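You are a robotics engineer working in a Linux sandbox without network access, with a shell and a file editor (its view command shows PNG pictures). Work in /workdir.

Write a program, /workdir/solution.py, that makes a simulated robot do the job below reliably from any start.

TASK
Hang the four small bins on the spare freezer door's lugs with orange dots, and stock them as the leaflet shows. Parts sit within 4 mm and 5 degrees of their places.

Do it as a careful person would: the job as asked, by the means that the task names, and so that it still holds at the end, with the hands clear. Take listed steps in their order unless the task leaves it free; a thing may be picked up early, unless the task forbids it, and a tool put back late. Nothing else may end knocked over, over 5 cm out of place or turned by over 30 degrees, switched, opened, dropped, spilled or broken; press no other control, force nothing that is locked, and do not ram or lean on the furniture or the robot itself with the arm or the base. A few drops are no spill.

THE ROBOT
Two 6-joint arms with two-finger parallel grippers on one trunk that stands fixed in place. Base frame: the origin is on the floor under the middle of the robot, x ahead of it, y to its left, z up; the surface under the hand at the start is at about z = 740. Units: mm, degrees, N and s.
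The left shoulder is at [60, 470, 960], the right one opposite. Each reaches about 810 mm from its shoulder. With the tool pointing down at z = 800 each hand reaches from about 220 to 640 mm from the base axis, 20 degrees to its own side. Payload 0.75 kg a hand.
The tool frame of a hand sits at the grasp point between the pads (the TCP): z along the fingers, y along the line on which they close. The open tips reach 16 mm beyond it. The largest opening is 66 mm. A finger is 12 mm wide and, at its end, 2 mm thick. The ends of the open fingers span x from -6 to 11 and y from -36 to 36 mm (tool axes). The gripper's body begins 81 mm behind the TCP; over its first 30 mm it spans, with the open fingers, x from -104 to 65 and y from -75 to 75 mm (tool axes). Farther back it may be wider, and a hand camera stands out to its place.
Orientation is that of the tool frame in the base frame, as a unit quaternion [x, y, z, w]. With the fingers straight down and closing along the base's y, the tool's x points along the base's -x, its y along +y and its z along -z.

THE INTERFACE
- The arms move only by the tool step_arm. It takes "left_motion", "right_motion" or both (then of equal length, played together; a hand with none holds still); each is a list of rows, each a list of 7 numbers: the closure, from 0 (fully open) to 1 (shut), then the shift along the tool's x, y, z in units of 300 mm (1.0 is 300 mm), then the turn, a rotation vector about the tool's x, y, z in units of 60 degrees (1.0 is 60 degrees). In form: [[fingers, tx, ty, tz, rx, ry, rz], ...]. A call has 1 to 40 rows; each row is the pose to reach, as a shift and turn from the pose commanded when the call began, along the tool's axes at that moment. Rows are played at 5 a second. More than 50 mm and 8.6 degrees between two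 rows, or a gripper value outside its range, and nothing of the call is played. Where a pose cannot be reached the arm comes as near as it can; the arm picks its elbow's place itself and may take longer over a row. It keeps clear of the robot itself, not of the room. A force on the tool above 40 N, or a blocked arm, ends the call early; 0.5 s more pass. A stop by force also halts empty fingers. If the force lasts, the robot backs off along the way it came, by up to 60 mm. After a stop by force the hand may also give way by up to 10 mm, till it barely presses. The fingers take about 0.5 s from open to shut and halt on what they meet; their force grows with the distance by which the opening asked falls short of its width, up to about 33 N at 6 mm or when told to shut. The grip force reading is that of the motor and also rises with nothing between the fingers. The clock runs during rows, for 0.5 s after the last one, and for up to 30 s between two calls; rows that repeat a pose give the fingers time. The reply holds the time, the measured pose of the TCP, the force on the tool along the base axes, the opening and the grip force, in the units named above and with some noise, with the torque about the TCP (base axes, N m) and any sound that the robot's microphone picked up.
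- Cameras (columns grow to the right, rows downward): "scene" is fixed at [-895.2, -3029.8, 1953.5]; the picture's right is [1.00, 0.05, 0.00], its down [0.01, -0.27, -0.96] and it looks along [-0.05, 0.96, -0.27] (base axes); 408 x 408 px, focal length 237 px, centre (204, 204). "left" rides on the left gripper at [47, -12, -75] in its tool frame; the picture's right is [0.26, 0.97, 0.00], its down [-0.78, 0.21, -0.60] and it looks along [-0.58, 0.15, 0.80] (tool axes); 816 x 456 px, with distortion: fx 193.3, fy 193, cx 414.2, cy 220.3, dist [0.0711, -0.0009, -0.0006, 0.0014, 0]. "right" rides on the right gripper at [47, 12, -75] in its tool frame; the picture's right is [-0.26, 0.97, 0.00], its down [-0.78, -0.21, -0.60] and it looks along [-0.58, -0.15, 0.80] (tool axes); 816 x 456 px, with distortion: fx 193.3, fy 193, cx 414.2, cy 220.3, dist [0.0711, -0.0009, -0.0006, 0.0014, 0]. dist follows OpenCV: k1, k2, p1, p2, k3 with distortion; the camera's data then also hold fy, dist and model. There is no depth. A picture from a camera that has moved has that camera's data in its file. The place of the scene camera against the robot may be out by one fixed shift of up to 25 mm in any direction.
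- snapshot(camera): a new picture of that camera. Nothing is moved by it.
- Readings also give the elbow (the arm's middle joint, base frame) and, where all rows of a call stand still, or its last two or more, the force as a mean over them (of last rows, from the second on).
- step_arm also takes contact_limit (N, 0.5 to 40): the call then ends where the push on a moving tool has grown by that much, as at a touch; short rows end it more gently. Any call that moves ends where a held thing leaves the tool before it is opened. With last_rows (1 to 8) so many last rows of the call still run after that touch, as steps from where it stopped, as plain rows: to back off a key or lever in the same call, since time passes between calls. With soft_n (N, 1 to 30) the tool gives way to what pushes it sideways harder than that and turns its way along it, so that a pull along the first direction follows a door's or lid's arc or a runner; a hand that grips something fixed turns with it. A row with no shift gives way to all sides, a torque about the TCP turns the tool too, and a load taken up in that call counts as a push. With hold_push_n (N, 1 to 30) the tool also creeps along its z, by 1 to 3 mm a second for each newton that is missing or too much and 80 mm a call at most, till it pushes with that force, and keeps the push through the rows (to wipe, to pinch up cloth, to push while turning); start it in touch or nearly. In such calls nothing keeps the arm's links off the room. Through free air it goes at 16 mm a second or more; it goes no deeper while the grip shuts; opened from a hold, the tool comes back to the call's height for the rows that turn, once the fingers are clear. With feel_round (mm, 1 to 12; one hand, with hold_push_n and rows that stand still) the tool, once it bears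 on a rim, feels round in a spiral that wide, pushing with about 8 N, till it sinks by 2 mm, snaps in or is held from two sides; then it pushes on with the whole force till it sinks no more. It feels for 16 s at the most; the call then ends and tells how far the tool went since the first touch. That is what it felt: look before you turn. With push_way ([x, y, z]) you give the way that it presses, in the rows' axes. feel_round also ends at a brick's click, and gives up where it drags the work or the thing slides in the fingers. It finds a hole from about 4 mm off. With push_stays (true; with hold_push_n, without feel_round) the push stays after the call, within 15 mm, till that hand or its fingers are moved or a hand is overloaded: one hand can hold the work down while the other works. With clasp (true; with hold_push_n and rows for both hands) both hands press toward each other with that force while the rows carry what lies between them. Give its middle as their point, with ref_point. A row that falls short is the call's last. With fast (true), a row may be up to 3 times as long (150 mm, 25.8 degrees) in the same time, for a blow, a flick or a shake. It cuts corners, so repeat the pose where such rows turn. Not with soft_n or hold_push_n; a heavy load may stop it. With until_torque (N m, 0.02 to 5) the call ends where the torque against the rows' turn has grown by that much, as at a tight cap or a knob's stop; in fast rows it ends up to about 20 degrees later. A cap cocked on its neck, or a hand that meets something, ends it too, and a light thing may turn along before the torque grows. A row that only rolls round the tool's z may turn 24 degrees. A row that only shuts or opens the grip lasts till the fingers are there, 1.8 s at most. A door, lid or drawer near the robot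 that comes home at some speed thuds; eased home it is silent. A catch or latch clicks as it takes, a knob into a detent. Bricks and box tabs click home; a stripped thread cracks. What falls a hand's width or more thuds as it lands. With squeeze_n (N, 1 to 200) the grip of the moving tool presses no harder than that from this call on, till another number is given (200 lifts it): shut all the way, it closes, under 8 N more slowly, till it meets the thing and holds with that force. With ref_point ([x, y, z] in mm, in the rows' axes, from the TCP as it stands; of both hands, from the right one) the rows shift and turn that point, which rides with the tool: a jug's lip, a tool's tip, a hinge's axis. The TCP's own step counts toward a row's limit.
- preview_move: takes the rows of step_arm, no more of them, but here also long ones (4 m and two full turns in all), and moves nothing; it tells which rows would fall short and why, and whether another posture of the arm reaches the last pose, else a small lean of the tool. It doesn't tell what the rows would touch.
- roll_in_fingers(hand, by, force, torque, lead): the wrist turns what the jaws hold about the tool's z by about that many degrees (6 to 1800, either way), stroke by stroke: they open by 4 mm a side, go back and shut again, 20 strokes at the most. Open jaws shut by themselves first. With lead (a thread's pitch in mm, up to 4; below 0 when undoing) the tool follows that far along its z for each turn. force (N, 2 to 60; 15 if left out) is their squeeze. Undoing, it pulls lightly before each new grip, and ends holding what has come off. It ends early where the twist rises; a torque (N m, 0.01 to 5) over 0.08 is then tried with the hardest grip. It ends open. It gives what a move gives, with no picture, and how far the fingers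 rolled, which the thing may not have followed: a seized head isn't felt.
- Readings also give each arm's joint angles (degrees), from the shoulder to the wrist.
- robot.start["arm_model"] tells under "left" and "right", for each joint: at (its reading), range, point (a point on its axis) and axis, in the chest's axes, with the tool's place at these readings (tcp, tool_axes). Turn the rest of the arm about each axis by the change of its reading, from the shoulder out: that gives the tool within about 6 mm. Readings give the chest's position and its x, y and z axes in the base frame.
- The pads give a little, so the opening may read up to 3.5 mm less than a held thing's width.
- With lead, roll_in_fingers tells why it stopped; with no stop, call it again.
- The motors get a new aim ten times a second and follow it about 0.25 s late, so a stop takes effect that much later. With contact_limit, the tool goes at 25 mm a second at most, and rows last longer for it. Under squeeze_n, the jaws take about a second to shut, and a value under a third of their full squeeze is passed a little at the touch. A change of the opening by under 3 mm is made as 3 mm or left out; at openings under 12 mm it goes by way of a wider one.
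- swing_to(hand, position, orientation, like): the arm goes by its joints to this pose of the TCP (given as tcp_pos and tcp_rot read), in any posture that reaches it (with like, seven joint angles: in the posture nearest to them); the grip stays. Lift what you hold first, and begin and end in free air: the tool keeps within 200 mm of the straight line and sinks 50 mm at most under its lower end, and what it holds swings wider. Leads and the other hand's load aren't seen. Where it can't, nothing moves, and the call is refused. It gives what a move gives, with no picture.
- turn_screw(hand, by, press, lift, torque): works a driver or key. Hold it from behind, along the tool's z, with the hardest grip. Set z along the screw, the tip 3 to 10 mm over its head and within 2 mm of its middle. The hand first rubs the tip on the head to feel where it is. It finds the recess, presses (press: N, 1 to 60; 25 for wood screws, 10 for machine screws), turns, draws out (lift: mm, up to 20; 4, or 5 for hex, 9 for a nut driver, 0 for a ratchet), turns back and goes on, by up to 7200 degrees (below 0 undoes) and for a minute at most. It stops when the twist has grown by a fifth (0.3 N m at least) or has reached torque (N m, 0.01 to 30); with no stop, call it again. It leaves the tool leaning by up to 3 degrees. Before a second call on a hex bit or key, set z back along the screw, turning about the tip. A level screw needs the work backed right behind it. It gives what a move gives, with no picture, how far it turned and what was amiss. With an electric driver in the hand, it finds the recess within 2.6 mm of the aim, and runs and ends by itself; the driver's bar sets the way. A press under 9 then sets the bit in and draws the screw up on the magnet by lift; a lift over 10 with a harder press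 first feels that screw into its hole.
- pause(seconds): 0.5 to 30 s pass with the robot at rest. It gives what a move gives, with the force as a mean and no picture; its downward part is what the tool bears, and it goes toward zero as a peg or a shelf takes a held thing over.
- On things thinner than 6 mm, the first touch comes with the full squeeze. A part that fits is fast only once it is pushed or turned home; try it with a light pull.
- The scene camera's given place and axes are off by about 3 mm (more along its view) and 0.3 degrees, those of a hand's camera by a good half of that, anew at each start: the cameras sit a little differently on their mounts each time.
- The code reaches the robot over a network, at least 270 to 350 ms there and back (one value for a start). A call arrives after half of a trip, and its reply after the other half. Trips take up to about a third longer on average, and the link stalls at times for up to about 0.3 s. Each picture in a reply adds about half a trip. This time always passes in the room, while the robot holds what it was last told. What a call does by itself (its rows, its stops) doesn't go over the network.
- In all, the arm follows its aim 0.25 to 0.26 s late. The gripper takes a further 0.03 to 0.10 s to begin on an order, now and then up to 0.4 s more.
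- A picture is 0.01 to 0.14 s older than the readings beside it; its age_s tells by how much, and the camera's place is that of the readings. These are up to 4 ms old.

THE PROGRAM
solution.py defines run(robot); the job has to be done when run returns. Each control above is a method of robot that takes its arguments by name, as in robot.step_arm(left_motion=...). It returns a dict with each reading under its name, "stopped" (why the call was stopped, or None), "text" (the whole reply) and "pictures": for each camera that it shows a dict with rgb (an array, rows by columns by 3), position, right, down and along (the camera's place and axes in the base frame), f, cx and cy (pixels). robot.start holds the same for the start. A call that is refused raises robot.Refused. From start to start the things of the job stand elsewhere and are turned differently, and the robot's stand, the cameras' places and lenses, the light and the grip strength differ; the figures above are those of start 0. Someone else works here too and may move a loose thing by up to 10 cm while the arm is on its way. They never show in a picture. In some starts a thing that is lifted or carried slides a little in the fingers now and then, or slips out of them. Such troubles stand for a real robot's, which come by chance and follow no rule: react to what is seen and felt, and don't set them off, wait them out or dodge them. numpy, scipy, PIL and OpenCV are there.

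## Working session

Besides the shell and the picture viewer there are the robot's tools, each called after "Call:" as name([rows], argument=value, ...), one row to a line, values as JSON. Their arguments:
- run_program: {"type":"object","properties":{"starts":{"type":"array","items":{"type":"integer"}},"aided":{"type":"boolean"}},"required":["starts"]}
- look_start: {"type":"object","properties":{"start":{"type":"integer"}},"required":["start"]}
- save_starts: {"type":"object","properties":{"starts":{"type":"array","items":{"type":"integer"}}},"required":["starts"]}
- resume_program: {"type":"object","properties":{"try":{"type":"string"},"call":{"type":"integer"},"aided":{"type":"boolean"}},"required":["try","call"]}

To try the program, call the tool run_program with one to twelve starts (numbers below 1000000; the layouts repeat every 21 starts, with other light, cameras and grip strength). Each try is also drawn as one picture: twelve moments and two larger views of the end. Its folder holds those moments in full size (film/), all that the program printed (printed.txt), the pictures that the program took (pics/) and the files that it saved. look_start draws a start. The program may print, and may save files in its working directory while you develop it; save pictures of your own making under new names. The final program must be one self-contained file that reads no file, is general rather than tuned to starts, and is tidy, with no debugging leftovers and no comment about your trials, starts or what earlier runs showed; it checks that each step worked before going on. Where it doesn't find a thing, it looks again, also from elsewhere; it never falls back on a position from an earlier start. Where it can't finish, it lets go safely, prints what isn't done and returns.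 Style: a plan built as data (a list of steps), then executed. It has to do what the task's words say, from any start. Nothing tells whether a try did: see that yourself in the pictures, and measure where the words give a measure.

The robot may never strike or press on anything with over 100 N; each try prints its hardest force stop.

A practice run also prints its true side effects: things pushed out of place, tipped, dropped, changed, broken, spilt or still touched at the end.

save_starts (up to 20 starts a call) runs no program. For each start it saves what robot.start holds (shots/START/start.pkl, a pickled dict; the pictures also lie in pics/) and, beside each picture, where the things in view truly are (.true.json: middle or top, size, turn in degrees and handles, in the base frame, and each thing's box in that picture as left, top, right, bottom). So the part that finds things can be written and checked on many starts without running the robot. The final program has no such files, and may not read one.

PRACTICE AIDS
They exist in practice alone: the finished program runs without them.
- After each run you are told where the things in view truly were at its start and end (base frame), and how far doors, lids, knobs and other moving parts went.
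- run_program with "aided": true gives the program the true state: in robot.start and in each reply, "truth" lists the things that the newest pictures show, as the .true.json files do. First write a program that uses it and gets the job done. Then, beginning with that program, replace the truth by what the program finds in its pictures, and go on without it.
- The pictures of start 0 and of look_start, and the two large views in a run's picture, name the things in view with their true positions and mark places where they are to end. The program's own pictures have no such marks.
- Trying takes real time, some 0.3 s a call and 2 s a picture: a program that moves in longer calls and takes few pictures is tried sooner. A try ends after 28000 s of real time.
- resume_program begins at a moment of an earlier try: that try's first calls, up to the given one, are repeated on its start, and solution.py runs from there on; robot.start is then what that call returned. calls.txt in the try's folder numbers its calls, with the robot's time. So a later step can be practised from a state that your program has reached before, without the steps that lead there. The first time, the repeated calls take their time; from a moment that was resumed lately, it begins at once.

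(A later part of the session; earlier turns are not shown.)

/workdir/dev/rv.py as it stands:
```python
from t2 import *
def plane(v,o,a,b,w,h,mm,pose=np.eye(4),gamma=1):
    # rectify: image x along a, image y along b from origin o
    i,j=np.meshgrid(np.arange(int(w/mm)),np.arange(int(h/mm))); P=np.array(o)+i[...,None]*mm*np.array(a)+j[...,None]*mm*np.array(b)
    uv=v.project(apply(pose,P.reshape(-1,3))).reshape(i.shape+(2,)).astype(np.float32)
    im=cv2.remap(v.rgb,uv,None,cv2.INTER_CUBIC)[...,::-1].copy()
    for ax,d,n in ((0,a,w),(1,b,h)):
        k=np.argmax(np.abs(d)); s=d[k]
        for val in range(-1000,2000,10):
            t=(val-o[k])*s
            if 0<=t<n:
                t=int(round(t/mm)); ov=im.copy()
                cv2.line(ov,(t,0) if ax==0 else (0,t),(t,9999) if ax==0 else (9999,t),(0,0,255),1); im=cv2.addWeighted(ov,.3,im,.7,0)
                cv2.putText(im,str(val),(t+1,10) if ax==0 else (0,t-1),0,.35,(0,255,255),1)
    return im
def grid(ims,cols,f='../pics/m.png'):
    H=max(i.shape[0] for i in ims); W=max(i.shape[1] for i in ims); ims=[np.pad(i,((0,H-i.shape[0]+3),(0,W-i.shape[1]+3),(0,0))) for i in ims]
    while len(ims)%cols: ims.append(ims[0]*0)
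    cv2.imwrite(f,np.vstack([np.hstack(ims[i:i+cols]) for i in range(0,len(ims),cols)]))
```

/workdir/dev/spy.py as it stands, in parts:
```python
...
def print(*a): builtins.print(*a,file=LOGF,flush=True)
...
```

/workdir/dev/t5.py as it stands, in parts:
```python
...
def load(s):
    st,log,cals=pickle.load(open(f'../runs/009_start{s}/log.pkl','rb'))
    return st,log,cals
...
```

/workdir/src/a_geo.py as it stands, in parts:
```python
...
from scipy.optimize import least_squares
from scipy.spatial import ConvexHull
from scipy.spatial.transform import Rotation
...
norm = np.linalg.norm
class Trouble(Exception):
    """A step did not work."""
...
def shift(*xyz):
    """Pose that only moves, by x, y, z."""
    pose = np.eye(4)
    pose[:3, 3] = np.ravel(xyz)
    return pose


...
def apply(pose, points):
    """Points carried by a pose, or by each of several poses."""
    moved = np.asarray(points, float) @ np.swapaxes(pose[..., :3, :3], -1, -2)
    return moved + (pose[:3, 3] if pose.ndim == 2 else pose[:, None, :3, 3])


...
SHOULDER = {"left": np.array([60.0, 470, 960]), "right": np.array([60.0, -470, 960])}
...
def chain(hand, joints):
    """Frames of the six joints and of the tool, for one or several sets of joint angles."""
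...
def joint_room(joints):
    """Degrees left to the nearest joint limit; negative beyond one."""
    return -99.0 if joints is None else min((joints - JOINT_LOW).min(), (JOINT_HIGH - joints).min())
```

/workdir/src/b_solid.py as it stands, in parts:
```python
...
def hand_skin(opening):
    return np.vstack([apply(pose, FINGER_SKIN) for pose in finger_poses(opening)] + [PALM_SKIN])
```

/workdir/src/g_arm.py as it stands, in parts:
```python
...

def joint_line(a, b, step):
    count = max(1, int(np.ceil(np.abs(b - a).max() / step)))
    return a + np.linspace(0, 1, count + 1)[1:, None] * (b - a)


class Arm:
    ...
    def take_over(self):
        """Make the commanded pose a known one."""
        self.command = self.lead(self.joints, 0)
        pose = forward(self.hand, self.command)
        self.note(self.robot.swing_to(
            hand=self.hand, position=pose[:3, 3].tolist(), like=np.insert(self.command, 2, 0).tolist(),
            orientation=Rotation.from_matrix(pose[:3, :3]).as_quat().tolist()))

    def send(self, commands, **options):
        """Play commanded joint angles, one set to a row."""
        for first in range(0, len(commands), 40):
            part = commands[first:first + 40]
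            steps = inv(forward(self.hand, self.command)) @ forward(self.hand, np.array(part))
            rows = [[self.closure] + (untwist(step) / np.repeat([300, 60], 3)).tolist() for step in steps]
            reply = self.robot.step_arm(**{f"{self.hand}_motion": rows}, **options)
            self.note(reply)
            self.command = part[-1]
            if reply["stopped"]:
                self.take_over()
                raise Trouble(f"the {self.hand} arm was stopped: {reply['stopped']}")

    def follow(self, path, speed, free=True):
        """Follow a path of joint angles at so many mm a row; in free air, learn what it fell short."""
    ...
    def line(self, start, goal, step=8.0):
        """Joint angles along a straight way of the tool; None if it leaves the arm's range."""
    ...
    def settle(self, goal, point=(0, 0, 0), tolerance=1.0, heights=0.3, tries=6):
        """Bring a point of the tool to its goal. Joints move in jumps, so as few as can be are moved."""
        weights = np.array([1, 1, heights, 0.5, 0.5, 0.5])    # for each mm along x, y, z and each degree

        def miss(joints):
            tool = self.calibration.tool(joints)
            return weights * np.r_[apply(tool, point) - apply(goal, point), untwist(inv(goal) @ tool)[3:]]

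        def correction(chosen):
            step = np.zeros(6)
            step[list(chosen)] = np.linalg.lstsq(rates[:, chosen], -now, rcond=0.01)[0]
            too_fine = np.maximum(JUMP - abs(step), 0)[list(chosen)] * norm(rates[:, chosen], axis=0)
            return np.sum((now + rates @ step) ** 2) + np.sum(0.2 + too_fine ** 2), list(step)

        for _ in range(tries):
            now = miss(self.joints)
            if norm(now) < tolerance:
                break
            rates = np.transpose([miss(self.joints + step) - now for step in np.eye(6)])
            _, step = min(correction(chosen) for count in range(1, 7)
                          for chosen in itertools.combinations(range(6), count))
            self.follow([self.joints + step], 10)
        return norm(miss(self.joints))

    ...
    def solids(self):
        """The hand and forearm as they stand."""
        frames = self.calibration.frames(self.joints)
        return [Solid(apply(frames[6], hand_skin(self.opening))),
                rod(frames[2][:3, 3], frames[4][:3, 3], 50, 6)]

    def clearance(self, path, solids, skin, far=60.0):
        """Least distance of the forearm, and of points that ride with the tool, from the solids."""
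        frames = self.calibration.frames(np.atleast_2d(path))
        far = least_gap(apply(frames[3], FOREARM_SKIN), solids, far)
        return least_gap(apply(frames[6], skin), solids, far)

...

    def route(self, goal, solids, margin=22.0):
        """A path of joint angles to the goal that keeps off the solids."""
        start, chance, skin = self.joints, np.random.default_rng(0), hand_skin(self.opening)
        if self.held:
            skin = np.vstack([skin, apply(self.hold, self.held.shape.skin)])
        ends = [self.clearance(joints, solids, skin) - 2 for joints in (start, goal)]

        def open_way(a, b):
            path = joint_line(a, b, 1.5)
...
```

```bash
cd /workdir/src; cat d_view.py e_cal.py
```

```text
from c_shape import *

# ---------------------------------------------------------------- pictures

CLEAR_ROWS = 420    # the hand's body hides the rows below


def eye_pose(picture):
    left, _, right = np.linalg.svd(np.c_[picture["right"], picture["down"], picture["along"]])
    pose = shift(picture["position"])
    pose[:3, :3] = left @ right
    return pose


def sample(image, pixels):
    """Values of an image between its pixels."""
    grid = pixels.reshape(-1, 2).astype(np.float32)
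    grid = np.pad(grid, ((0, -len(grid) % 512 or 512), (0, 0))).reshape(-1, 512, 2)
    values = cv2.remap(image, grid, None, cv2.INTER_LINEAR, borderMode=cv2.BORDER_REPLICATE)
    values = values.reshape((-1,) + image.shape[2:])[:pixels.size // 2]
    return values.reshape(pixels.shape[:-1] + image.shape[2:])


class View:
    """A picture of a hand camera, placed by the calibration of its arm."""

    def __init__(self, picture, calibration, opening):
        self.rgb, self.calibration, self.opening = picture["rgb"], calibration, opening
        self.focus = np.array([picture["f"], picture["fy"]])
        self.centre = np.array([picture["cx"], picture["cy"]]) - 0.5
        self.distortion = np.asarray(picture["dist"], float)
        self.joints = calibration.readings(picture)
        self.dots, self.whites = self.find_dots()

    @property
    def tool(self):
        return self.calibration.tool(self.joints)

    @property
    def pose(self):
        return self.calibration.camera(self.joints)

    def pixels(self, local):
        """Pixels of points in the camera's frame; far outside for points it cannot see."""
        depth = np.maximum(local[..., 2], 1e-3)
        x, y = local[..., 0] / depth, local[..., 1] / depth
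        k1, k2, p1, p2, _ = self.distortion
        r = np.minimum(x * x + y * y, 12)
        gain = 1 + r * (k1 + k2 * r)
        bent = np.stack([x * gain + 2 * p1 * x * y + p2 * (r + 2 * x * x),
                         y * gain + 2 * p2 * x * y + p1 * (r + 2 * y * y)], axis=-1)
        return np.clip(bent, -20, 20) * self.focus + self.centre

    def project(self, points):
        return self.pixels(apply(inv(self.pose), points))

    def rays(self, pixels):
        """Directions of pixels in the camera's frame."""
        bent = (pixels - self.centre) / self.focus
        straight = bent
        for _ in range(12):
            seen = (self.pixels(np.c_[straight, np.ones(len(bent))]) - self.centre) / self.focus
            straight = straight + 0.6 * (bent - seen)
        return unit(np.c_[straight, np.ones(len(bent))])

    def clear(self):
        """Image that is 1 where neither the fingers nor the hand's body are in the way."""
        height, width = self.rgb.shape[:2]
        grid = np.stack(np.meshgrid(np.arange(1.5, width, 4), np.arange(1.5, height, 4)), axis=-1)
        eye = self.calibration.eye
        far = apply(eye, 300 * self.rays(grid.reshape(-1, 2)))
        hidden = np.any([part.moved(pose).hides(eye[:3, 3], far, 1.2)
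                         for pose in finger_poses(self.opening) for part in FINGER], axis=0)
        clear = cv2.resize(1 - hidden.reshape(grid.shape[:2]).astype(np.float32), (width, height))
        clear[:2] = clear[CLEAR_ROWS:] = clear[:, :2] = clear[:, -2:] = 0
        return clear

    def image(self):
        """The picture with the door's white as 1."""
        return cv2.GaussianBlur((self.rgb / self.calibration.white).astype(np.float32), (0, 0), 0.7)

    def tints(self):
        """How well each pixel has each tint, from 0 to 1. Glare may hide blue or yellow."""
        light = self.image.max(axis=-1) + 0.06
        red, green, blue = np.moveaxis(self.image, -1, 0) / light
        glare = np.moveaxis(ramp(cv2.GaussianBlur(self.rgb.astype(np.float32), (0, 0), 0.7), 240, 250), -1, 0)
        tints = {
            BLUE: np.maximum(ramp(np.minimum(green, blue) - red, 0.06, 0.13) * ramp(light, 0.2, 0.35)
                             * ramp(blue - green, -0.06, 0), 0.5 * glare[1] * glare[2]),
            ORANGE: ramp(red - green, 0.2, 0.3) * ramp(green - blue, 0.1, 0.2),
            YELLOW: np.maximum(ramp(2 * green - red - blue, 0.22, 0.4) * ramp(green - red, 0.12, 0.05),
                               0.5 * glare[0] * glare[1]),
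            GREEN: ramp(green - red, 0, 0.12) * ramp(green - blue, 0.1, 0.2),
            PURPLE: ramp(np.minimum(red, blue) - green, 0.1, 0.22),
            GREY: ramp(abs(red - green) + abs(green - blue), 0.35, 0.2)}
        return [tints[tint].astype(np.float32) for tint in sorted(tints)]

    def tint(self, tints, pixels):
        """How well the pixels have their tints, one tint for each along the first axis."""
        values = np.zeros(pixels.shape[:-1])
        for tint in np.unique(tints):
            values[tints == tint] = sample(self.tints[int(tint)], pixels[tints == tint])
        return values

    def shows(self, points, solids=()):
        """Which points are in the picture, clear of the hand and in front of the solids."""
        seen, eye = sample(self.clear, self.project(points)) > 0.7, self.pose[:3, 3]
        for solid in solids:
            seen[seen] = ~solid.hides(eye, points[seen], 0.5)
        return seen

    def find_dots(self):
        """Middles of the orange spots that lie on a pale ground, and the colours of that ground."""
        image = cv2.GaussianBlur(self.rgb[:CLEAR_ROWS].astype(np.float32), (0, 0), 0.6) + 1
        red, green, blue = np.moveaxis(image, -1, 0)
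        orange = (red > 1.3 * green) & (red > 1.4 * blue) & (red > 30) & (green > 0.8 * blue)
        _, labels, boxes, _ = cv2.connectedComponentsWithStats(orange.astype(np.uint8))
        dots, whites = [], []
        for label, (x, y, wide, high, area) in enumerate(boxes):
            if not (max(3, 0.35 * wide * high) < area < 1500 and 4 < x < image.shape[1] - wide - 4
                    and 4 < y < CLEAR_ROWS - high - 4):
                continue
            window = np.s_[y - 4:y + high + 4, x - 4:x + wide + 4]
            spot = (labels[window] == label).astype(np.uint8)
            near, around = (cv2.dilate(spot, np.ones((size, size))) > 0 for size in (5, 7))
            ground = image[window][around & ~near]
            white = np.median(ground, axis=0)
            if white[2] < 0.7 * white[0] or (ground.max(axis=1) < 0.35 * white.max()).mean() > 0.02:
                continue
            strength = (image[window] / white) @ [1, -0.5, -0.5]
            weights = ramp(strength / np.percentile(strength[spot > 0], 75), 0.15, 0.85) * near
            if weights.sum() > 1:
                dots.append([np.average(axis, weights=weights) for axis in np.mgrid[window][::-1]])
                whites.append(white)
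        return np.reshape(dots, (-1, 2)), np.reshape(whites, (-1, 3))
from d_view import *

# ------------------------------------------------------------- calibration

# The door's frame: origin on the table under the middle rib's front, x into the door.
DOT_SIDES = np.array([(209.5, 4.7), (-4.7, -209.5)])    # left column, right column
DOT_SITES = np.array([[[(0, y, z) for y in sides] for z in LUG_HEIGHTS] for sides in DOT_SIDES])
TABLE = 740.0


class Calibration:
    """How an arm differs from its readings: joint zeros, shoulder pose and camera mount."""

    SPREAD = np.array([1.5, 0.4, 0.4, 4, 4, 4, 20, 20, 8, 0.3, 0.3, 2, 1.3, 1.3, 3.5, 0.15, 0.15, 0.15])

    def __init__(self, hand, tool, picture):
        self.hand, side = hand, MIRROR[hand]
        self.mount = shift(47.1, 12.5 * side, -75.2) @ turn("z", 90 + 14.85 * side) @ turn("x", -36.63)
        self.slip = picture["position"] - (tool @ self.mount)[:3, 3]    # of the pictures' data
        self.white = np.ones(3)
        self.expected = np.zeros(18)
        self.adopt(self.expected)

    def adopt(self, values):
        self.values, self.zeros = values, values[:6]
        self.base = shift(SHOULDER[self.hand]) @ twist(values[6:12]) @ shift(-SHOULDER[self.hand])
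        self.eye = self.mount @ twist(values[12:])

    def readings(self, picture):
        """The joint readings at which a picture was taken."""
        return inverse(self.hand, shift(-self.slip) @ eye_pose(picture) @ inv(self.mount))

    def frames(self, joints):
        return [self.base @ frame for frame in chain(self.hand, joints + self.zeros)]

    def tool(self, joints):
        return self.base @ forward(self.hand, joints + self.zeros)

    def camera(self, joints):
        return self.tool(joints) @ self.eye

    def joints(self, tool):
        """The readings at which the tool truly has this pose; None if out of reach."""
        angles = inverse(self.hand, inv(self.base) @ tool)
        return None if angles is None else angles - self.zeros

    def guesses(self, views, count=6):
        """Likely sets of values, each with the door's pose and the dots' levels that go with it."""
        joints = np.array([view.joints for view in views for _ in view.dots])
        if len(joints) < 12:
            return []
        rays = np.vstack([view.rays(view.dots) for view in views])
        read = forward(self.hand, joints)
        places, found = np.arange(-60.0, 300, 6), []
        for wrist in itertools.product(np.linspace(-7.5, 7.5, 7), repeat=3):
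            tools = forward(self.hand, joints + np.r_[0, 0, 0, wrist])
            offset = (read - tools)[:, :3, 3].mean(axis=0)
            eyes = tools @ self.mount
            starts, ways = eyes[:, :3, 3] + offset, np.einsum("nij,nj->ni", eyes[:, :3, :3], rays)
            for x in np.arange(570.0, 700, 28):
                hits = starts + ways * ((x - starts[:, 0]) / np.maximum(ways[:, 0], 0.05))[:, None]
                level = np.exp(-((hits[:, 2, None] - TABLE - LUG_HEIGHTS) / 14) ** 2)
                across = hits[:, 1] - places[:, None, None, None] - DOT_SIDES[..., None]
                votes = (np.exp(-(across / 14) ** 2) @ level).clip(max=len(views) / 2).swapaxes(2, 3)
                scores = np.sort(votes.sum(axis=3), axis=2)[..., -2:].sum(axis=(1, 2))
                best = scores.argmax()
                found.append((scores[best], np.r_[0, 0, 0, wrist, offset, np.zeros(9)],
                              shift(x, places[best], TABLE), best_levels(votes[best])))
        return [guess[1:] for guess in sorted(found, key=lambda guess: -guess[0])[:count]]

    def refine(self, views, dots, tolerances):
        """Fit the values so that the dots (in the room) fall on their spots; return the matches."""
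        pairs = []
        for tolerance in tolerances:
            pairs = [(view, dot, spot) for view in views for dot, spot in match(view, dots, tolerance)]
            if len(pairs) < 10:
                return []
            joints = np.array([view.joints for view, _, _ in pairs])
            points = dots[[dot for _, dot, _ in pairs]]
            spots = np.array([view.dots[spot] for view, _, spot in pairs])

            def misses(values):
                self.adopt(values)
                eyes = self.camera(joints)
                local = np.einsum("nji,nj->ni", eyes[:, :3, :3], points - eyes[:, :3, 3])
                miss = (views[0].pixels(local) - spots).ravel() / (0.1 + tolerance / 20)
                return np.r_[miss / (1 + (miss / 2) ** 2) ** 0.25,
                             (values - self.expected) / self.SPREAD]

            self.adopt(least_squares(misses, self.values, x_scale=self.SPREAD, max_nfev=12).x)
        self.white = np.median([view.whites[spot] for view, _, spot in pairs], axis=0)
        return pairs

    def settle(self, views, door=None):
        """Calibrate on views of the door; return its pose and the two dotted levels a column."""
        results = []
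        for values, seen, levels in self.guesses(views):
            pose = seen if door is None else door
            values[6:9] += pose[:3, 3] - seen[:3, 3]
            self.expected = np.r_[np.zeros(6), values[6:]]
            self.adopt(values)
            for tolerances in (18, 12, 7, 4), (7, 4, 2, 1):
                pairs = self.refine(views, dots_of(pose, levels), tolerances)
                sites = apply(pose, DOT_SITES.reshape(-1, 3))
                hits = [site for view in views for site, _ in match(view, sites, tolerances[-1])]
                levels = best_levels(np.bincount(hits, minlength=len(sites)).reshape(2, -1, 2))
            if len({dot for _, dot, _ in pairs}) >= 7:
                results.append((len(pairs), self.values, self.expected, self.white, pose, levels))
        if not results or max(result[0] for result in results) < 30:
            self.adopt(np.zeros(18))
            raise Trouble(f"the {self.hand} camera does not find the door's orange dots")
        _, values, self.expected, self.white, pose, levels = max(results, key=lambda result: result[0])
        self.adopt(values)
        return pose, levels


def best_levels(votes):
    """The two levels of each column whose dots, on both sides, have the most votes."""
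    return np.sort(np.argsort(np.sqrt(votes).sum(axis=2), axis=1)[:, -2:], axis=1)


def dots_of(door, levels):
    return apply(door, np.vstack([sites[rows] for sites, rows in zip(DOT_SITES, levels)]).reshape(-1, 3))


def match(view, dots, tolerance):
    """Index pairs of dots and the spots of a picture that lie within the tolerance of them."""
    if not len(view.dots):
        return []
    apart = norm(view.project(dots)[:, None] - view.dots, axis=2)
    return [(dot, spot) for dot, spot in enumerate(apart.argmin(axis=1))
            if apart[dot, spot] < tolerance and apart[:, spot].argmin() == dot]
```

```bash
cd /workdir/src; cat f_fit.py; nproc; free -g
```

```text
from e_cal import *

# ---------------------------------------------------------------- finding


def edges_near(shape, pose, pivot, view, solids, spread):
    """Compare a shape's outline with a picture.

    For each mark in view: how its pixel moves across the edge with the pose, how sure its place is,
    the offsets of the picture's edges near it, how likely each is the mark's, and the mark's weight.
    """
    marks = shape.marks
    sight = unit(apply(inv(pose), view.pose[:3, 3]) - marks[:, :3])
    first, second = (sight * marks[:, 6:9]).sum(axis=1), (sight * marks[:, 9:12]).sum(axis=1)
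    printed = ~marks[:, 9:12].any(axis=1)
    crease = (np.minimum(first, second) > 0.15) & ((marks[:, 6:9] * marks[:, 9:12]).sum(axis=1) < 0.5)
    shown = np.where(printed, first > 0.25, crease | ((first > 0) != (second > 0)))
    shown[shown] = view.shows(apply(pose, marks[shown, :3]), solids)
    marks, crease = marks[shown], crease[shown]

    points = apply(pose, marks[:, :3])
    pixels, ahead, outside = view.project(np.array(
        [points] + [apply(pose, marks[:, :3] + 0.5 * marks[:, way]) for way in (np.s_[3:6], np.s_[12:15])]))
    normals = unit(ahead - pixels) @ [[0, 1], [-1, 0]]
    normals *= np.sign((normals * (outside - pixels)).sum(axis=1, keepdims=True))
    nudges = np.array([pivot @ twist(0.1 * step) @ inv(pivot) for step in np.eye(6)])
    rates = 10 * ((view.project(apply(nudges, points)) - pixels) * normals).sum(axis=2).T
    blur = np.hypot(norm(rates * spread, axis=1), 0.6).clip(max=16)

    reach = int(2.5 * blur.max(initial=0)) + 4
    steps = np.arange(-reach, reach + 1.0)
    line = pixels[:, None] + steps[:, None] * normals[:, None]
    colours, tint = sample(view.image, line), view.tint(marks[:, 15], line)
    change = norm(colours[:, 2:] - colours[:, :-2], axis=2)
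    before, peak, after = change[:, :-2], change[:, 1:-1], change[:, 2:]
    offsets = steps[2:-2] + 0.5 * (after - before) / np.maximum(2 * peak - before - after, 1e-6)
    inner, outer = np.maximum(tint[:, :-4], tint[:, 1:-3]), tint[:, 4:]
    clear = sample(view.clear, line) > 0.7
    likely = (ramp(peak / (colours[:, 2:-2].max(axis=2) + 0.1), 0.025, 0.2) * np.sqrt(inner)
              * np.where(crease[:, None], outer, 1 - np.where(marks[:, 15:] == GREY, 0, 0.75) * outer)
              * (peak > before) * (peak >= after) * clear[:, :-4] * clear[:, 4:])
    weights = (4 * norm(ahead - pixels, axis=1)).clip(max=1) * np.where(crease, 0.5, 1)
    return rates, blur, offsets.clip(-reach, reach), likely, weights


class Fit:
    """The pose at which a shape lies best on the edges in some pictures.

    The spread tells how far the first guess may be off, as shifts and turns in the pivot's frame.
    """

    def __init__(self, shape, guess, views, spread, solids=(), pivot=None):
        start = guess @ shape.middle if pivot is None else pivot
        spread, state, local = np.array(spread, float), np.zeros(6), inv(start) @ guess
        for scale in 1, 0.8, 0.6, 0.4, 0.25, 0.15, 0.08, 0.04, 0, 0:
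            pivot = start @ twist(state)
            firmness, pull = np.diag(spread ** -2), -state / spread ** 2
            agreed = self.seen = 0.0
            for view in views:
                rates, blur, offsets, likely, weights = edges_near(
                    shape, pivot @ local, pivot, view, solids, scale * spread)
                shares = likely * np.exp(-0.5 * (offsets / blur[:, None]) ** 2)
                total = shares.sum(axis=1)
                trust = 0.3 * weights / (total + 0.15) / blur ** 2
                firmness = firmness + rates.T @ (rates * (trust * total)[:, None])
                pull = pull + rates.T @ (trust * (shares * offsets).sum(axis=1))
                agreed += weights @ (likely * (abs(offsets) < 1.2)).sum(axis=1).clip(max=0.3) / 0.3
                self.seen += weights.sum()
            state = state + np.linalg.solve(firmness, pull)
        self.pose = start @ twist(state) @ local
        self.doubt = np.sqrt(np.diag(inv(firmness)))
        self.edges = agreed / (self.seen + 3)
        self.colour = support(shape, self.pose[None], views, solids)[0]


def support(shape, poses, views, solids=()):
    """For each pose, how well the pictures show the shape's colours there, up to 1."""
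    coat = shape.coat
    points = apply(poses, coat[:, :3]).swapaxes(0, 1)
    normals = (coat[:, 3:6] @ poses[:, :3, :3].swapaxes(1, 2)).swapaxes(0, 1)
    sums, counts = np.zeros((2,) + points.shape[:2])
    for view in views:
        facing = (normals * unit(view.pose[:3, 3] - points)).sum(axis=2)
        shown = view.shows(points, solids) * np.where(normals.any(axis=2), ramp(facing, 0.1, 0.5), 1)
        sums += shown * view.tint(coat[:, 6], view.project(points))
        counts += shown
    has, lacks = coat[:, 7] > 0, coat[:, 7] < 0
    return (sums[has].sum(axis=0) / (counts[has].sum(axis=0) + 2)
            - sums[lacks].sum(axis=0) / (counts[lacks].sum(axis=0) + 2))


def guesses(shape, views, xs, ys, count):
    """Poses between the bounds at which the shape, standing on the table, may be."""
    hearts = np.array(list(itertools.product(np.arange(*xs, 4), np.arange(*ys, 4), [TABLE + 3 + shape.heart[2]])))
    shown = np.array([view.shows(hearts) for view in views])
    tinted = np.array([sample(view.tints[shape.tint], view.project(hearts)) for view in views])
    votes = (tinted * shown).sum(axis=0) / (shown.sum(axis=0) + 0.5)
    turns = turn("z", np.arange(0, shape.symmetry or 1, 6 if shape is BIN else 15)) @ shift(-np.array(shape.heart))
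    hearts = hearts[np.argsort(-votes)[:min(40000 // len(turns), (votes > 0.15).sum())]]
    if not len(hearts):
        return []
    poses = (np.array([shift(heart) for heart in hearts])[:, None] @ turns).reshape(-1, 4, 4)
    values = np.concatenate([support(shape, part, views) for part in np.array_split(poses, len(poses) // 2000 + 1)])
    found = []
    while len(found) < count and values.max() > 0.2:
        found.append(poses[values.argmax()])
        values[norm(poses[:, :3, 3] - found[-1][:3, 3], axis=1) < 25] = 0
    return found
2
               total        used        free      shared  buff/cache   available
Mem:               3           0           3           0           0           3
Swap:              0           0           0
```

View /workdir/start0/pics/000_left.png

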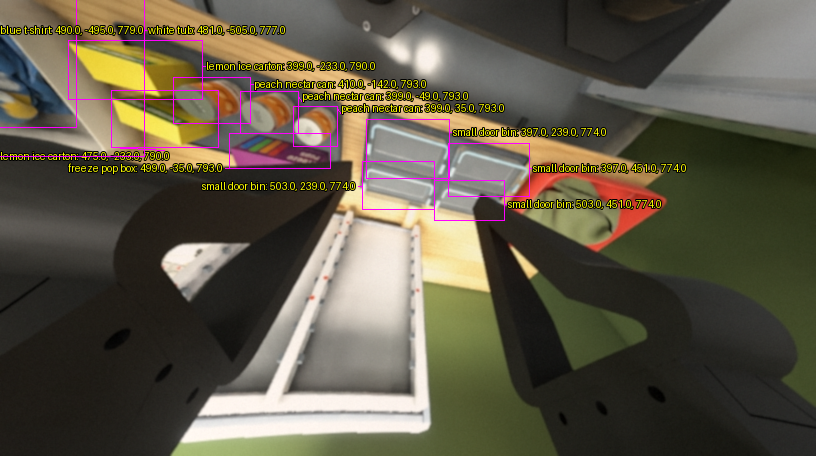

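```bash
cd /workdir/dev; cat d9.py mv.py fake.py ex9.py | head -120; ls ../runs; cat ../runs/022_*0/log.txt | head -80
```

```text
from t5 import *
from g_arm import *
exec(open('base.py').read())
CAL9=pickle.load(open('cal9.pkl','rb'))
def scene(s):
    st,log,cals=load(s); V=[View(p,CAL9[s,h],o) for h,o,p,t,e in log]; seen={}
    for l in log:
        for t in true_things(l[3]): seen[tuple(t.raw['centre'])]=t
    return V,list(seen.values())
from t10 import *
from rv import grid
from i_job import *
import glob
SH={s.name:s for s in (BIN,CAN,CARTON,BOX)}
def mload(run):
    M=pickle.load(open(glob.glob(f'../runs/{run}/meas.pkl')[0],'rb'))
    for m in M:
        if isinstance(m['cal'],dict): c=object.__new__(Calibration); c.__dict__.update(m['cal'])
        else: c=CAL9[int(run.split('start')[1]),m['hand']]
        m['view']=View(dict(m['pic'],rgb=cv2.imdecode(m['pic']['rgb'],1)),c,m['opening']); m['sh']=SH[m['shape']]
        mid=apply(m['pose'],m['sh'].middle[:3,3]); ts=[t for t in true_things(m['truth']) if t.shape is m['sh']]
        m['true']=min(ts,key=lambda t:norm(t.raw['centre']-mid)) if ts else None
        m['screens']=[s.moved(m['door']) for s in DOOR[:6]]+[s.moved(p) for n,p in m['others'] if n!='bin' for s in SH[n].solids]
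    return M
def show(m,k=1.5):
    im=draw(m['view'],m['sh'],m['guess'],k=k,col=(0,0,255)); im=draw(m['view'],m['sh'],m['pose'],im,k=k)
    cv2.putText(im,f"{m['n']} {m['tag']}",(10,im.shape[0]-10),0,1,(255,255,255),2); return im
if __name__=='__main__':
    M=mload(sys.argv[1]); ns=list(map(int,sys.argv[2:])); M=[m for m in M if not ns or m['n'] in ns]
    grid([show(m,1.5 if len(M)<3 else 1) for m in M],1 if len(M)<3 else 2)
# dry run of solution.py against an ideal arm, to catch plain errors
import sys,pickle,time,numpy as np; sys.path.insert(0,'/workdir'); import solution as S
class R:
    class Refused(Exception): pass
    def __init__(s):
        s.start=pickle.load(open('/workdir/shots/0/start.pkl','rb')); s.r=dict(s.start); s.n=0; s.M={}
        for h in ('left','right'):
            M=S.shift(s.r[h+'_tcp_pos']); M[:3,:3]=S.Rotation.from_quat(s.r[h+'_tcp_rot']).as_matrix(); s.M[h]=M
        s.mt={h:S.inv(s.M[h])@S.eye_pose(s.start['pictures'][h]) for h in s.M}
    def out(s):
        for h,M in s.M.items(): s.r[h+'_tcp_pos']=M[:3,3]; s.r[h+'_tcp_rot']=S.Rotation.from_matrix(M[:3,:3]).as_quat()
        s.r['stopped']=None; return dict(s.r)
    def swing_to(s,hand,position,orientation,like=None):
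        M=S.shift(position); M[:3,:3]=S.Rotation.from_quat(orientation).as_matrix(); s.M[hand]=M; return s.out()
    def step_arm(s,**k):
        for h in s.M:
            rows=k.get(h+'_motion')
            if rows:
                P=[np.eye(4)]+[S.twist(np.array(r[1:])*np.repeat([300,60],3)) for r in rows]; s.n+=len(rows)
                for a,b in zip(P,P[1:]):
                    d=S.untwist(S.inv(a)@b); assert S.norm(d[:3])<50 and S.norm(d[3:])<8.6,d
                s.M[h]=s.M[h]@P[-1]; s.r[h+'_grip_width']=66*(1-rows[-1][0])
        return s.out()
    def snapshot(s,camera):
        C=s.M[camera]@s.mt[camera]; return {'pictures':{camera:dict(s.start['pictures'][camera],position=C[:3,3],right=C[:3,0],down=C[:3,1],along=C[:3,2])}}
r=R(); t=time.time(); S.run(r); print('rows',r.n,time.time()-t)
def run(robot):
    spy=Spy(robot); job=Job(spy); t=time.time()
    try:
        job.survey({BIN:4,CAN:3,CARTON:2,BOX:1})
        print(job.door[:3,3],job.levels.tolist(),len(job.things),time.time()-t)
    except Exception: print(traceback.format_exc()[-300:])
    pickle.dump((dict(robot.start,pictures={h:packpic(p) for h,p in robot.start['pictures'].items()}),SNAPS),open('snaps.pkl','wb'))
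    print(SNAPS[0]['reply'].keys())
002_start1
003_start1
004_start1
005_start1
006_start1
007_start1
008_start1
008_start10
008_start7
009_start0
009_start10
009_start12
009_start15
009_start19
009_start2
009_start3
009_start6
010_start0
011_start0
012_start0
012_start2
012_start3
012_start6
013_start0
014_start0
014_start3
015_start0
016_start0
016_start12
016_start2
017_start0
017_start3
018_start0
018_start3
019_start0
019_start3
020_start0
020_start3
021_start0
021_start3
022_start0
022_start12
022_start2
022_start3
023_start12
023_start3
hang the lower left bin t0
  move left v-0.4 from[503. 239.] hd0 tcp[-17. -87.  58.] z[ 0.6  0.  -0.8] x[0.8 0.  0.6]
 4 pick true[503. 239. 774.] yaw0 tilt0/0 err[ 0.8  0.4 -0.9] dyaw0.1 tilt0.0 e0.75 c0.78 n132 op24.1
   settle 0 tries miss 1.6 [-1.5 -0.2  1.6] bias [-0.   0.1 -0.  -0.1 -0.1  0.1]
 7 pick true[504. 238. 774.] yaw0 tilt0/0 err[ 0.2  0.2 -0.7] dyaw0.0 tilt0.0 e0.80 c0.77 n65 op2.2
 9 pick true[503. 238. 794.] yaw0 tilt1/3 err[ 0.2  0.2 -1.1] dyaw0.2 tilt1.1 e0.80 c0.81 n64 op2.2
 11 carry true[576. 221. 843.] yaw-1 tilt0/1 err[ 1.2  0.8 -0.6] dyaw0.8 tilt1.3 e0.79 c0.72 n63 op2.2
   push [-31.   -2.3  21.1   0.1   0.    4.2]
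   push [-16.6  -0.5  21.   -0.2  -0.4   0.2]
   push [ 1.7 -0.9 21.5 -0.2  0.2 -0.3]
   push [ 2.5 -0.9  2.2 -0.1 -0.2 -0.3]
 21 let_go true[628. 221. 822.] yaw0 tilt0/0 err[ 0.1  0.7 -0.6] dyaw-0.2 tilt0.0 e0.69 c0.90 n126 op12.2
hang the lower right bin t53
  move left v-6.7 from[397. 239.] hd0 tcp[-17.  87.  58.] z[ 0.6  0.  -0.8] x[0.8 0.  0.6]
 24 pick true[397. 239. 774.] yaw0 tilt0/0 err[ 1.1  0.3 -0.7] dyaw-0.2 tilt0.0 e0.77 c0.89 n139 op24.4
 29 pick true[397. 240. 774.] yaw0 tilt0/0 err[ 0.7  0.6 -0.7] dyaw-0.3 tilt0.0 e0.72 c0.85 n96 op2.2
 31 pick true[396. 240. 798.] yaw0 tilt1/3 err[ 0.8  0.5 -0.8] dyaw-0.2 tilt0.8 e0.73 c0.85 n96 op2.2
 33 carry true[577.   9. 887.] yaw0 tilt1/2 err[ 0.6  1.1 -0.9] dyaw-0.0 tilt0.4 e0.66 c0.86 n96 op2.2
   settle 4 tries miss 0.5 [-0.   0.2  1.2] bias [-0.  -0.2  0.1  0.1 -0.   0. ]
   push [-32.9   4.7  19.1   0.1   0.   -4.2]
   push [-24.2   2.7  20.3   0.2   0.5  -0.2]
   push [ 2.5  1.1 24.6  0.   0.3  0.3]
   push [ 2.  -0.4  0.8 -0.   0.1  0.4]
 45 let_go true[628.   7. 867.] yaw0 tilt1/1 err[-0.   1.4 -1.1] dyaw-0.1 tilt0.0 e0.75 c0.89 n118 op12.2
stand the right can in the lower left bin t120
  move left v10.3 from[399.  35.] hd-110 tcp[-5.  0. 88.] z[ 0.8  0.  -0.6] x[-0.6  0.  -0.8]
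 48 pick true[399.  35. 793.] yaw-20 tilt0/0 err[0.5 0.9 0.2] dyaw0.0 tilt0.0 e0.87 c0.84 n78 op65.9
 54 pick true[397.  37. 814.] yaw-20 tilt1/0 err[0.7 0.8 0.1] dyaw0.0 tilt1.0 e0.88 c0.82 n40 op48.8
 57 carry true[626. 165. 907.] yaw40 tilt0/0 err[ 0.9 -0.3 -0.7] dyaw0.0 tilt2.1 e0.78 c0.82 n40 op48.8
 66 let_go true[630. 164. 845.] yaw41 tilt1/0 err[ 0.6 -0.4 -0.2] dyaw0.0 tilt0.0 e0.73 c0.83 n67 op57.0
stand the middle can in the lower left bin t188
  move left v3.1 from[399. -49.] hd-65 tcp[-3.  0. 89.] z[ 0.6  0.  -0.8] x[-0.8  0.  -0.6]
 69 pick true[399. -49. 793.] yaw5 tilt0/0 err[-0.1  0.5 -0.1] dyaw0.0 tilt0.0 e0.79 c0.83 n93 op65.9
 74 pick true[397. -47. 812.] yaw5 tilt0/0 err[-0.5  0.3  0.3] dyaw0.0 tilt0.7 e0.76 c0.83 n48 op48.8
Traceback (most recent call last):
  File "solution.py", line 1394, in run
    print(step.words,f't{spy.t:.0f}'); job.perform(step)
                                       ~~~~~~~~~~~^^^^^^
  File "solution.py", line 1281, in perform
    way = self.carry(move.arm, move.grasp, chosen)
  File "solution.py", line 1224, in carry
    arm.travel(way.poses[0] @ inv(arm.hold), self.obstacles(arm), 22)
    ~~~~~~~~~~^^^^^^^^^^^^^^^^^^^^^^^^^^^^^^^^^^^^^^^^^^^^^^^^^^^^^^^
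  File "solution.py", line 937, in travel
    self.follow(self.route(joints, solids), speed)
                ~~~~~~~~~~^^^^^^^^^^^^^^^^
  File "solution.py", line 930, in route
    raise Trouble(f"the {self.hand} arm finds no free way")
<run_path>.Trouble: the left arm finds no free way
```

```bash
cd /workdir/runs; tail -42 023_start3/log.txt | cut -c1-400; echo; tail -32 023_start12/log.txt | cut -c1-400; cat ../dev/ex10.py; python3 - <<'E'
import pickle
s=pickle.load(open('/workdir/shots/0/start.pkl','rb'))
for j in s['arm_model']['left']['joints'] if 'joints' in s['arm_model']['left'] else s['arm_model']['left'].items(): print(j)
E
```

```text
 [ 10. -66.  96.  -0.  70.  74.]
 [ 10. -65.  95.  10.  64.  66.]
 [ 10. -64.  94.  22.  58.  59.]
 [ 10. -63.  93.  34.  52.  51.]
 [ 10. -63.  92.  46.  45.  43.]
 [ 10. -62.  90.  59.  39.  34.]
 [ 10. -61.  89.  73.  32.  25.]
 [ 10. -60.  88.  86.  25.  16.]
 [ 10. -59.  86.  99.  18.   7.]
 [ 11. -56.  84. 106.  14.   5.]
 [ 12. -47.  77.  99.  15.  19.]
 [ 14. -38.  71.  93.  16.  32.]
 [ 15. -29.  65.  87.  16.  45.]
 [ 17. -21.  59.  81.  17.  57.]
 [ 18. -12.  53.  75.  18.  69.]
 [ 19.  -4.  47.  69.  19.  80.]
 [ 21.   4.  42.  63.  19.  92.]
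 [ 22.  12.  36.  58.  20. 103.]
 [ 21.  14.  37.  56.  22. 112.]
 [ 18.   7.  48.  64.  27. 115.]
 [ 14.   0.  60.  71.  32. 119.]
 [ 10.  -6.  72.  78.  36. 123.]
 [  6. -13.  84.  85.  41. 126.]
 [  3. -20.  97.  92.  46. 130.]
 [ -1. -27. 109. 100.  51. 134.]
 [ -5. -34. 121. 107.  56. 137.]
 [ -9. -41. 134. 115.  62. 141.]
 [-13. -49. 147. 123.  67. 145.]
 [-12. -46. 146. 118.  67. 147.]
 [ -8. -37. 138. 107.  63. 148.]
 [ -4. -28. 129.  95.  60. 149.]
 [  1. -20. 120.  83.  57. 151.]
 [  5. -11. 112.  72.  53. 152.]
 [  9.  -2. 103.  60.  50. 153.]
 [ 14.   7.  94.  48.  47. 154.]
 [ 18.  16.  85.  36.  44. 156.]
 [ 22.  25.  77.  24.  40. 157.]
 [ 26.  33.  69.  14.  37. 158.]
 [ 26.  34.  68.  13.  37. 158.]]
                                                        ^^^^^^^^^^^^^^^^^^^^^^^^^
SystemError: lost


  move left v10.4 from[400.  16.] hd-108 tcp[-5.  0. 88.] z[ 0.8  0.  -0.6] x[-0.6  0.  -0.8]
 4 pick true[400.  16. 793.] yaw-78 tilt0/0 err[-0.3  0.6  0.6] dyaw0.0 tilt0.0 e0.88 c0.83 n76 op66.1
   settle 3 tries miss 1.0 [ 0.8  0.2 -0.2] bias [ 0.  -0.1  0.2  0.2 -0.1 -0.1]
 12 pick true[401.  16. 814.] yaw-77 tilt0/0 err[-0.4  0.2  0.5] dyaw0.0 tilt0.8 e0.93 c0.82 n40 op48.4
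 15 carry true[625. 162. 902.] yaw-21 tilt1/0 err[-0.4  0.4 -0.5] dyaw0.0 tilt1.4 e0.76 c0.83 n42 op48.4
 17 carry true[629. 166. 908.] yaw-21 tilt1/2 err[ 0.1 -0.2 -1.5] dyaw0.0 tilt0.9 e0.85 c0.82 n43 op48.4
def run(robot):
    spy,job=known_job(robot)
    bins=sorted([t for t in job.things if t.shape is BIN],key=lambda t:t.pose[1,3])
    for b,st in zip(bins,PLAN[:2]): b.pose=job.place_of(st); b.place=st
    try:
        step=PLAN[2]; place=job.place_of(step); ways=ways_in(CAN,place)
        move,ch=job.choose([t for t in job.things if t.shape is CAN],ways)
        job.pick(move,(0,0,25)); job.carry(move.arm,move.grasp,ch)
    except Exception: print(traceback.format_exc()[-100:])
    builtins.print(open('log.txt').read())
('at', [48.83, 0.55, 0.0, 64.5, 0.04, 116.13, 48.73])
('range', [[-175.0, 175.0], [-104.0, 70.0], [0.0, 0.0], [2.0, 178.0], [-175.0, 175.0], [-105.0, 126.0], [-175.0, 175.0]])
('point', [[60.0, 470.0, -48.0], [60.0, 470.0, 0.0], [60.0, 470.0, 0.0], [101.1, 423.0, 299.4], [220.5, 286.5, 383.8], [280.1, 218.3, 426.0], [278.7, 219.8, 321.2]])
('axis', [[0.0, 0.0, -1.0], [0.7528, 0.6583, 0.0], [0.0, 0.0, 0.0], [0.7528, 0.6583, 0.0], [-0.5968, 0.6825, -0.4218], [0.753, 0.658, -0.0007], [0.0141, -0.0151, 0.9998]])
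('slides', [False, False, False, False, False, False, False])
('tcp', [277.4, 221.3, 226.3])
('tool_axes', [[-0.9999, 0.0011, 0.0133], [0.0013, 0.9999, 0.015], [-0.0133, 0.0151, -0.9998]])
```

```bash
cd /workdir/runs; head -12 023_start3/log.txt | cut -c1-900; grep -h TEXT 02*/log.txt | cut -c1-500 | head
```

```text
  move left v8.6 from[391. -63.] hd-84 tcp[-8. -0. 85.] z[ 0.6  0.  -0.8] x[0.8 0.  0.6]
 4 pick true[391. -63. 793.] yaw6 tilt0/0 err[ 0.2 -0.2 -1.3] dyaw0.0 tilt0.0 e0.74 c0.20 n61 op66.0
   settle 3 tries miss 0.9 [ 0.1 -0.8  0.2] bias [-0.   0.   0.1  0.2 -0.  -0.2]
 11 pick true[388. -61. 812.] yaw6 tilt1/1 err[ 0.  -0.3 -1.9] dyaw0.0 tilt0.5 e0.91 c0.00 n29 op49.1
   TEXT 13 ['left hand out of reach, approached as far as the arm can: row 13 (row 13: the arm is stretched; short by 10.0 mm and 1.0 degrees)']
   TEXT 14 ['left hand out of reach, approached as far as the arm can: row 1 (row 1: the arm is stretched; short by 22.0 mm and 2.0 degrees)']
   TEXT 15 ['left hand out of reach, approached as far as the arm can: row 1 (row 1: the arm is stretched; short by 21.0 mm and 2.0 degrees)']
   TEXT 16 ['left hand out of reach, approached as far as the arm can: row 1 (row 1: the arm is stretched; short by 22.0 mm and 2.0 degrees)']
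   TEXT 17 ['left hand out of reach, approached as far as the arm can: row 25 (row 25: the arm is stretched; short by 10.0 mm and 3.0 degrees)']
   TEXT 18 ['left hand out of reach, approached as far as the arm can: row 1 (row 1: the arm is stretched; short by 22.0 mm and 3.0 degrees)']
   TEXT 19 ["left hand out of reach, approached as far as the arm can: row 1 (row 1: the arm would meet the robot's body; short by 11.0 mm and 3.0 degrees)"]
   LOST from [ 52.4  41.5  76.9  37.6  32.2 120. ] at [-71.5 -11.7  19.  -61.6  38.8 -34.8] [108.8, -18.6, 0.0, 19.1, 125.8, 43.1, -45.2]
   TEXT 13 ['left hand out of reach, approached as far as the arm can: row 13 (row 13: the arm is stretched; short by 10.0 mm and 1.0 degrees)']
   TEXT 14 ['left hand out of reach, approached as far as the arm can: row 1 (row 1: the arm is stretched; short by 22.0 mm and 2.0 degrees)']
   TEXT 15 ['left hand out of reach, approached as far as the arm can: row 1 (row 1: the arm is stretched; short by 21.0 mm and 2.0 degrees)']
   TEXT 16 ['left hand out of reach, approached as far as the arm can: row 1 (row 1: the arm is stretched; short by 22.0 mm and 2.0 degrees)']
   TEXT 17 ['left hand out of reach, approached as far as the arm can: row 25 (row 25: the arm is stretched; short by 10.0 mm and 3.0 degrees)']
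   TEXT 18 ['left hand out of reach, approached as far as the arm can: row 1 (row 1: the arm is stretched; short by 22.0 mm and 3.0 degrees)']
   TEXT 19 ["left hand out of reach, approached as far as the arm can: row 1 (row 1: the arm would meet the robot's body; short by 11.0 mm and 3.0 degrees)"]
```

```bash
cd /workdir/src && python3 - <<'E'
import re
s=open('g_arm.py').read()
a=s.index('    def route(self')
s=s[:a]+'''    def skin(self):
        """Points on the hand and on what it holds, in the tool's frame."""
        load = [apply(self.hold, self.held.shape.skin)] if self.held else []
        return np.vstack([hand_skin(self.opening)] + load)

    def rise(self, solids, heights=range(0, 121, 15)):
        """Go straight up until the hand, with what it holds, is well clear of the solids."""
        best, tool, skin = (-np.inf, None), self.tool, self.skin()
        for height in heights:
            path = self.line(tool, shift(0, 0, height) @ tool)
            room = -np.inf if path is None else self.clearance(path[-1], solids, skin, 24)
            if room < best[0] - 3:
                break
            if room > best[0] + 2:
                best = (room, path if height else None)
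        if best[1] is not None:
            self.follow(best[1], 12)

    def vias(self, start, goal):
        """Postures above, behind and beside the direct way between two postures."""
        for share, back, aside, up in itertools.product(
                (0, 0.33, 0.67, 1), (0, 45, 100, 170), (0, -80, 80), (0, 50, 110, 180)):
            direct = start + share * (goal - start)
            joints = self.calibration.joints(shift(-back, aside, up) @ self.calibration.tool(direct))
            if joints is not None and (back or up):
                yield np.r_[joints[:3], direct[3:]]
                if not aside and abs(joints - direct).max() < 50:
                    yield joints

    def route(self, goal, solids, margin):
        """The shortest path of joint angles to the goal that keeps off the solids, or None."""
        start, skin = self.joints, self.skin()
        ends = [self.clearance(joints, solids, skin) - 2 for joints in (start, goal)]

        def is_open(a, b):
            path = joint_line(a, b, 1.5)
            needed = np.min([np.full(len(path), margin)] + [
                gap + margin / 45 * abs(path - end).max(axis=1) for gap, end in zip(ends, (start, goal))], axis=0)
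            needed = 2 * (needed // 2)
            return all(self.clearance(path[needed == gap], solids, skin, gap + 1) > gap for gap in np.unique(needed))

        if is_open(start, goal):
            return joint_line(start, goal, 4)
        nodes = np.array([start, goal] + [via for via in self.vias(start, goal) if roomy(self.hand, via)
                                          and self.clearance(via, solids, skin, margin + 6) > margin + 5])
        lengths = norm((nodes[:, None] - nodes) * [1, 1, 1, 0.5, 0.5, 0.3], axis=2) + 3
        lengths[0, 1], checked = np.inf, set()
        for _ in range(150):
            _, before = dijkstra(lengths, indices=0, return_predecessors=True)
            stops = [1]
            while stops[0] > 0:
                stops.insert(0, before[stops[0]])
            if stops[0] < 0:
                return None
            for a, b in zip(stops, stops[1:]):
                if (a, b) not in checked and not is_open(nodes[a], nodes[b]):
                    near = [norm(nodes - nodes[end], axis=1) < (12 if end > 1 else 1) for end in (a, b)]
                    lengths[np.ix_(*near)] += 25
                    lengths[a, b] = np.inf
                    break
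                checked.add((a, b))
            else:
                return np.vstack([joint_line(nodes[a], nodes[b], 4) for a, b in zip(stops, stops[1:])])

    def travel(self, goal, solids):
        """Go to a pose round the solids; the tighter the way, the slower."""
        joints = self.calibration.joints(goal)
        if joint_room(joints) < -5:
            raise Trouble(f"the {self.hand} arm cannot reach its goal")
        for margin in 24, 14, 8:
            path = self.route(joints, solids, margin)
            if path is not None:
                return self.follow(path, margin if self.held else 1.3 * margin)
        raise Trouble(f"the {self.hand} arm finds no free way")
'''
s=s.replace('''def joint_line(a, b, step):''','''def roomy(hand, joints):
    """Whether a posture is far from the joints' limits and has the wrist well before the shoulder."""
    frames = chain(hand, joints)
    ahead = (frames[4][:3, 3] - SHOULDER[hand]) @ frames[0][:3, 0]
    return joint_room(joints) > 3 and joints[2] > 35 and ahead > 110


def joint_line(a, b, step):''')
s=s.replace('''            if reply["stopped"]:
                self.take_over()
                raise Trouble(f"the {self.hand} arm was stopped: {reply['stopped']}")
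''','''            astray = abs(np.delete(reply[f"{self.hand}_joint angles"], 2) - self.command).max() > 12
            if reply["stopped"] or astray:
                self.take_over()
                raise Trouble(f"the {self.hand} arm was stopped: {reply['stopped'] or 'it left its path'}")
''')
s=s.replace('''            if norm(now) < tolerance:
                break
''','''            if norm(now) < tolerance:
                break
            if norm(now) > 25:
                raise Trouble(f"the {self.hand} arm is far from its goal")
''')
open('g_arm.py','w').write(s)
s=open('a_geo.py').read()
s=s.replace('from scipy.spatial import ConvexHull','from scipy.sparse.csgraph import dijkstra\nfrom scipy.spatial import ConvexHull')
open('a_geo.py','w').write(s)
E
cat ../dev/build.py; cat ../dev/t5.py | head -30
```

```text
import sys,re
out=[]
for f in sys.argv[1:]:
    t=open(f).read()
    t=re.sub(r'^from [a-z]_\w+ import \*\n\n*','',t,flags=re.M)
    out.append(t.strip('\n'))
open('/workdir/solution.py','w').write('\n\n\n'.join(out)+'\n')
from rv import *
SS=(0,2,3,6,10,12,15,19)
def load(s):
    st,log,cals=pickle.load(open(f'../runs/009_start{s}/log.pkl','rb'))
    return st,log,cals
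if __name__=='__main__':
  out={}
  for s in SS:
    st,log,cals=load(s); door=shift(626,166 if s==10 else 116,740)
    tr=[t for t in log[9][3] if 'door' in t['name'] and 'spare' in t['name']][0]; door=shift(tr['centre'][0]-59,tr['centre'][1],740)
    for h in ('left','right'):
        c=Calibration(h,cals[h]['mount']); V=[View(p,c,o) for hh,o,p,t,e in log if hh==h]
        t=time.time()
        try:
            d,lv=c.settle(V,door); n=[len(match(v,dots_of(d,lv),1)) for v in V]
            print(s,h,tr['yaw'],door[:3,3],round(time.time()-t,1),lv.tolist(),sum(n),n,[len(v.dots) for v in V],c.values[:12],c.white)
        except Trouble as e: print(s,h,e,[len(v.dots) for v in V])
        out[s,h]=c
  pickle.dump(out,open('cal9.pkl','wb'))
```

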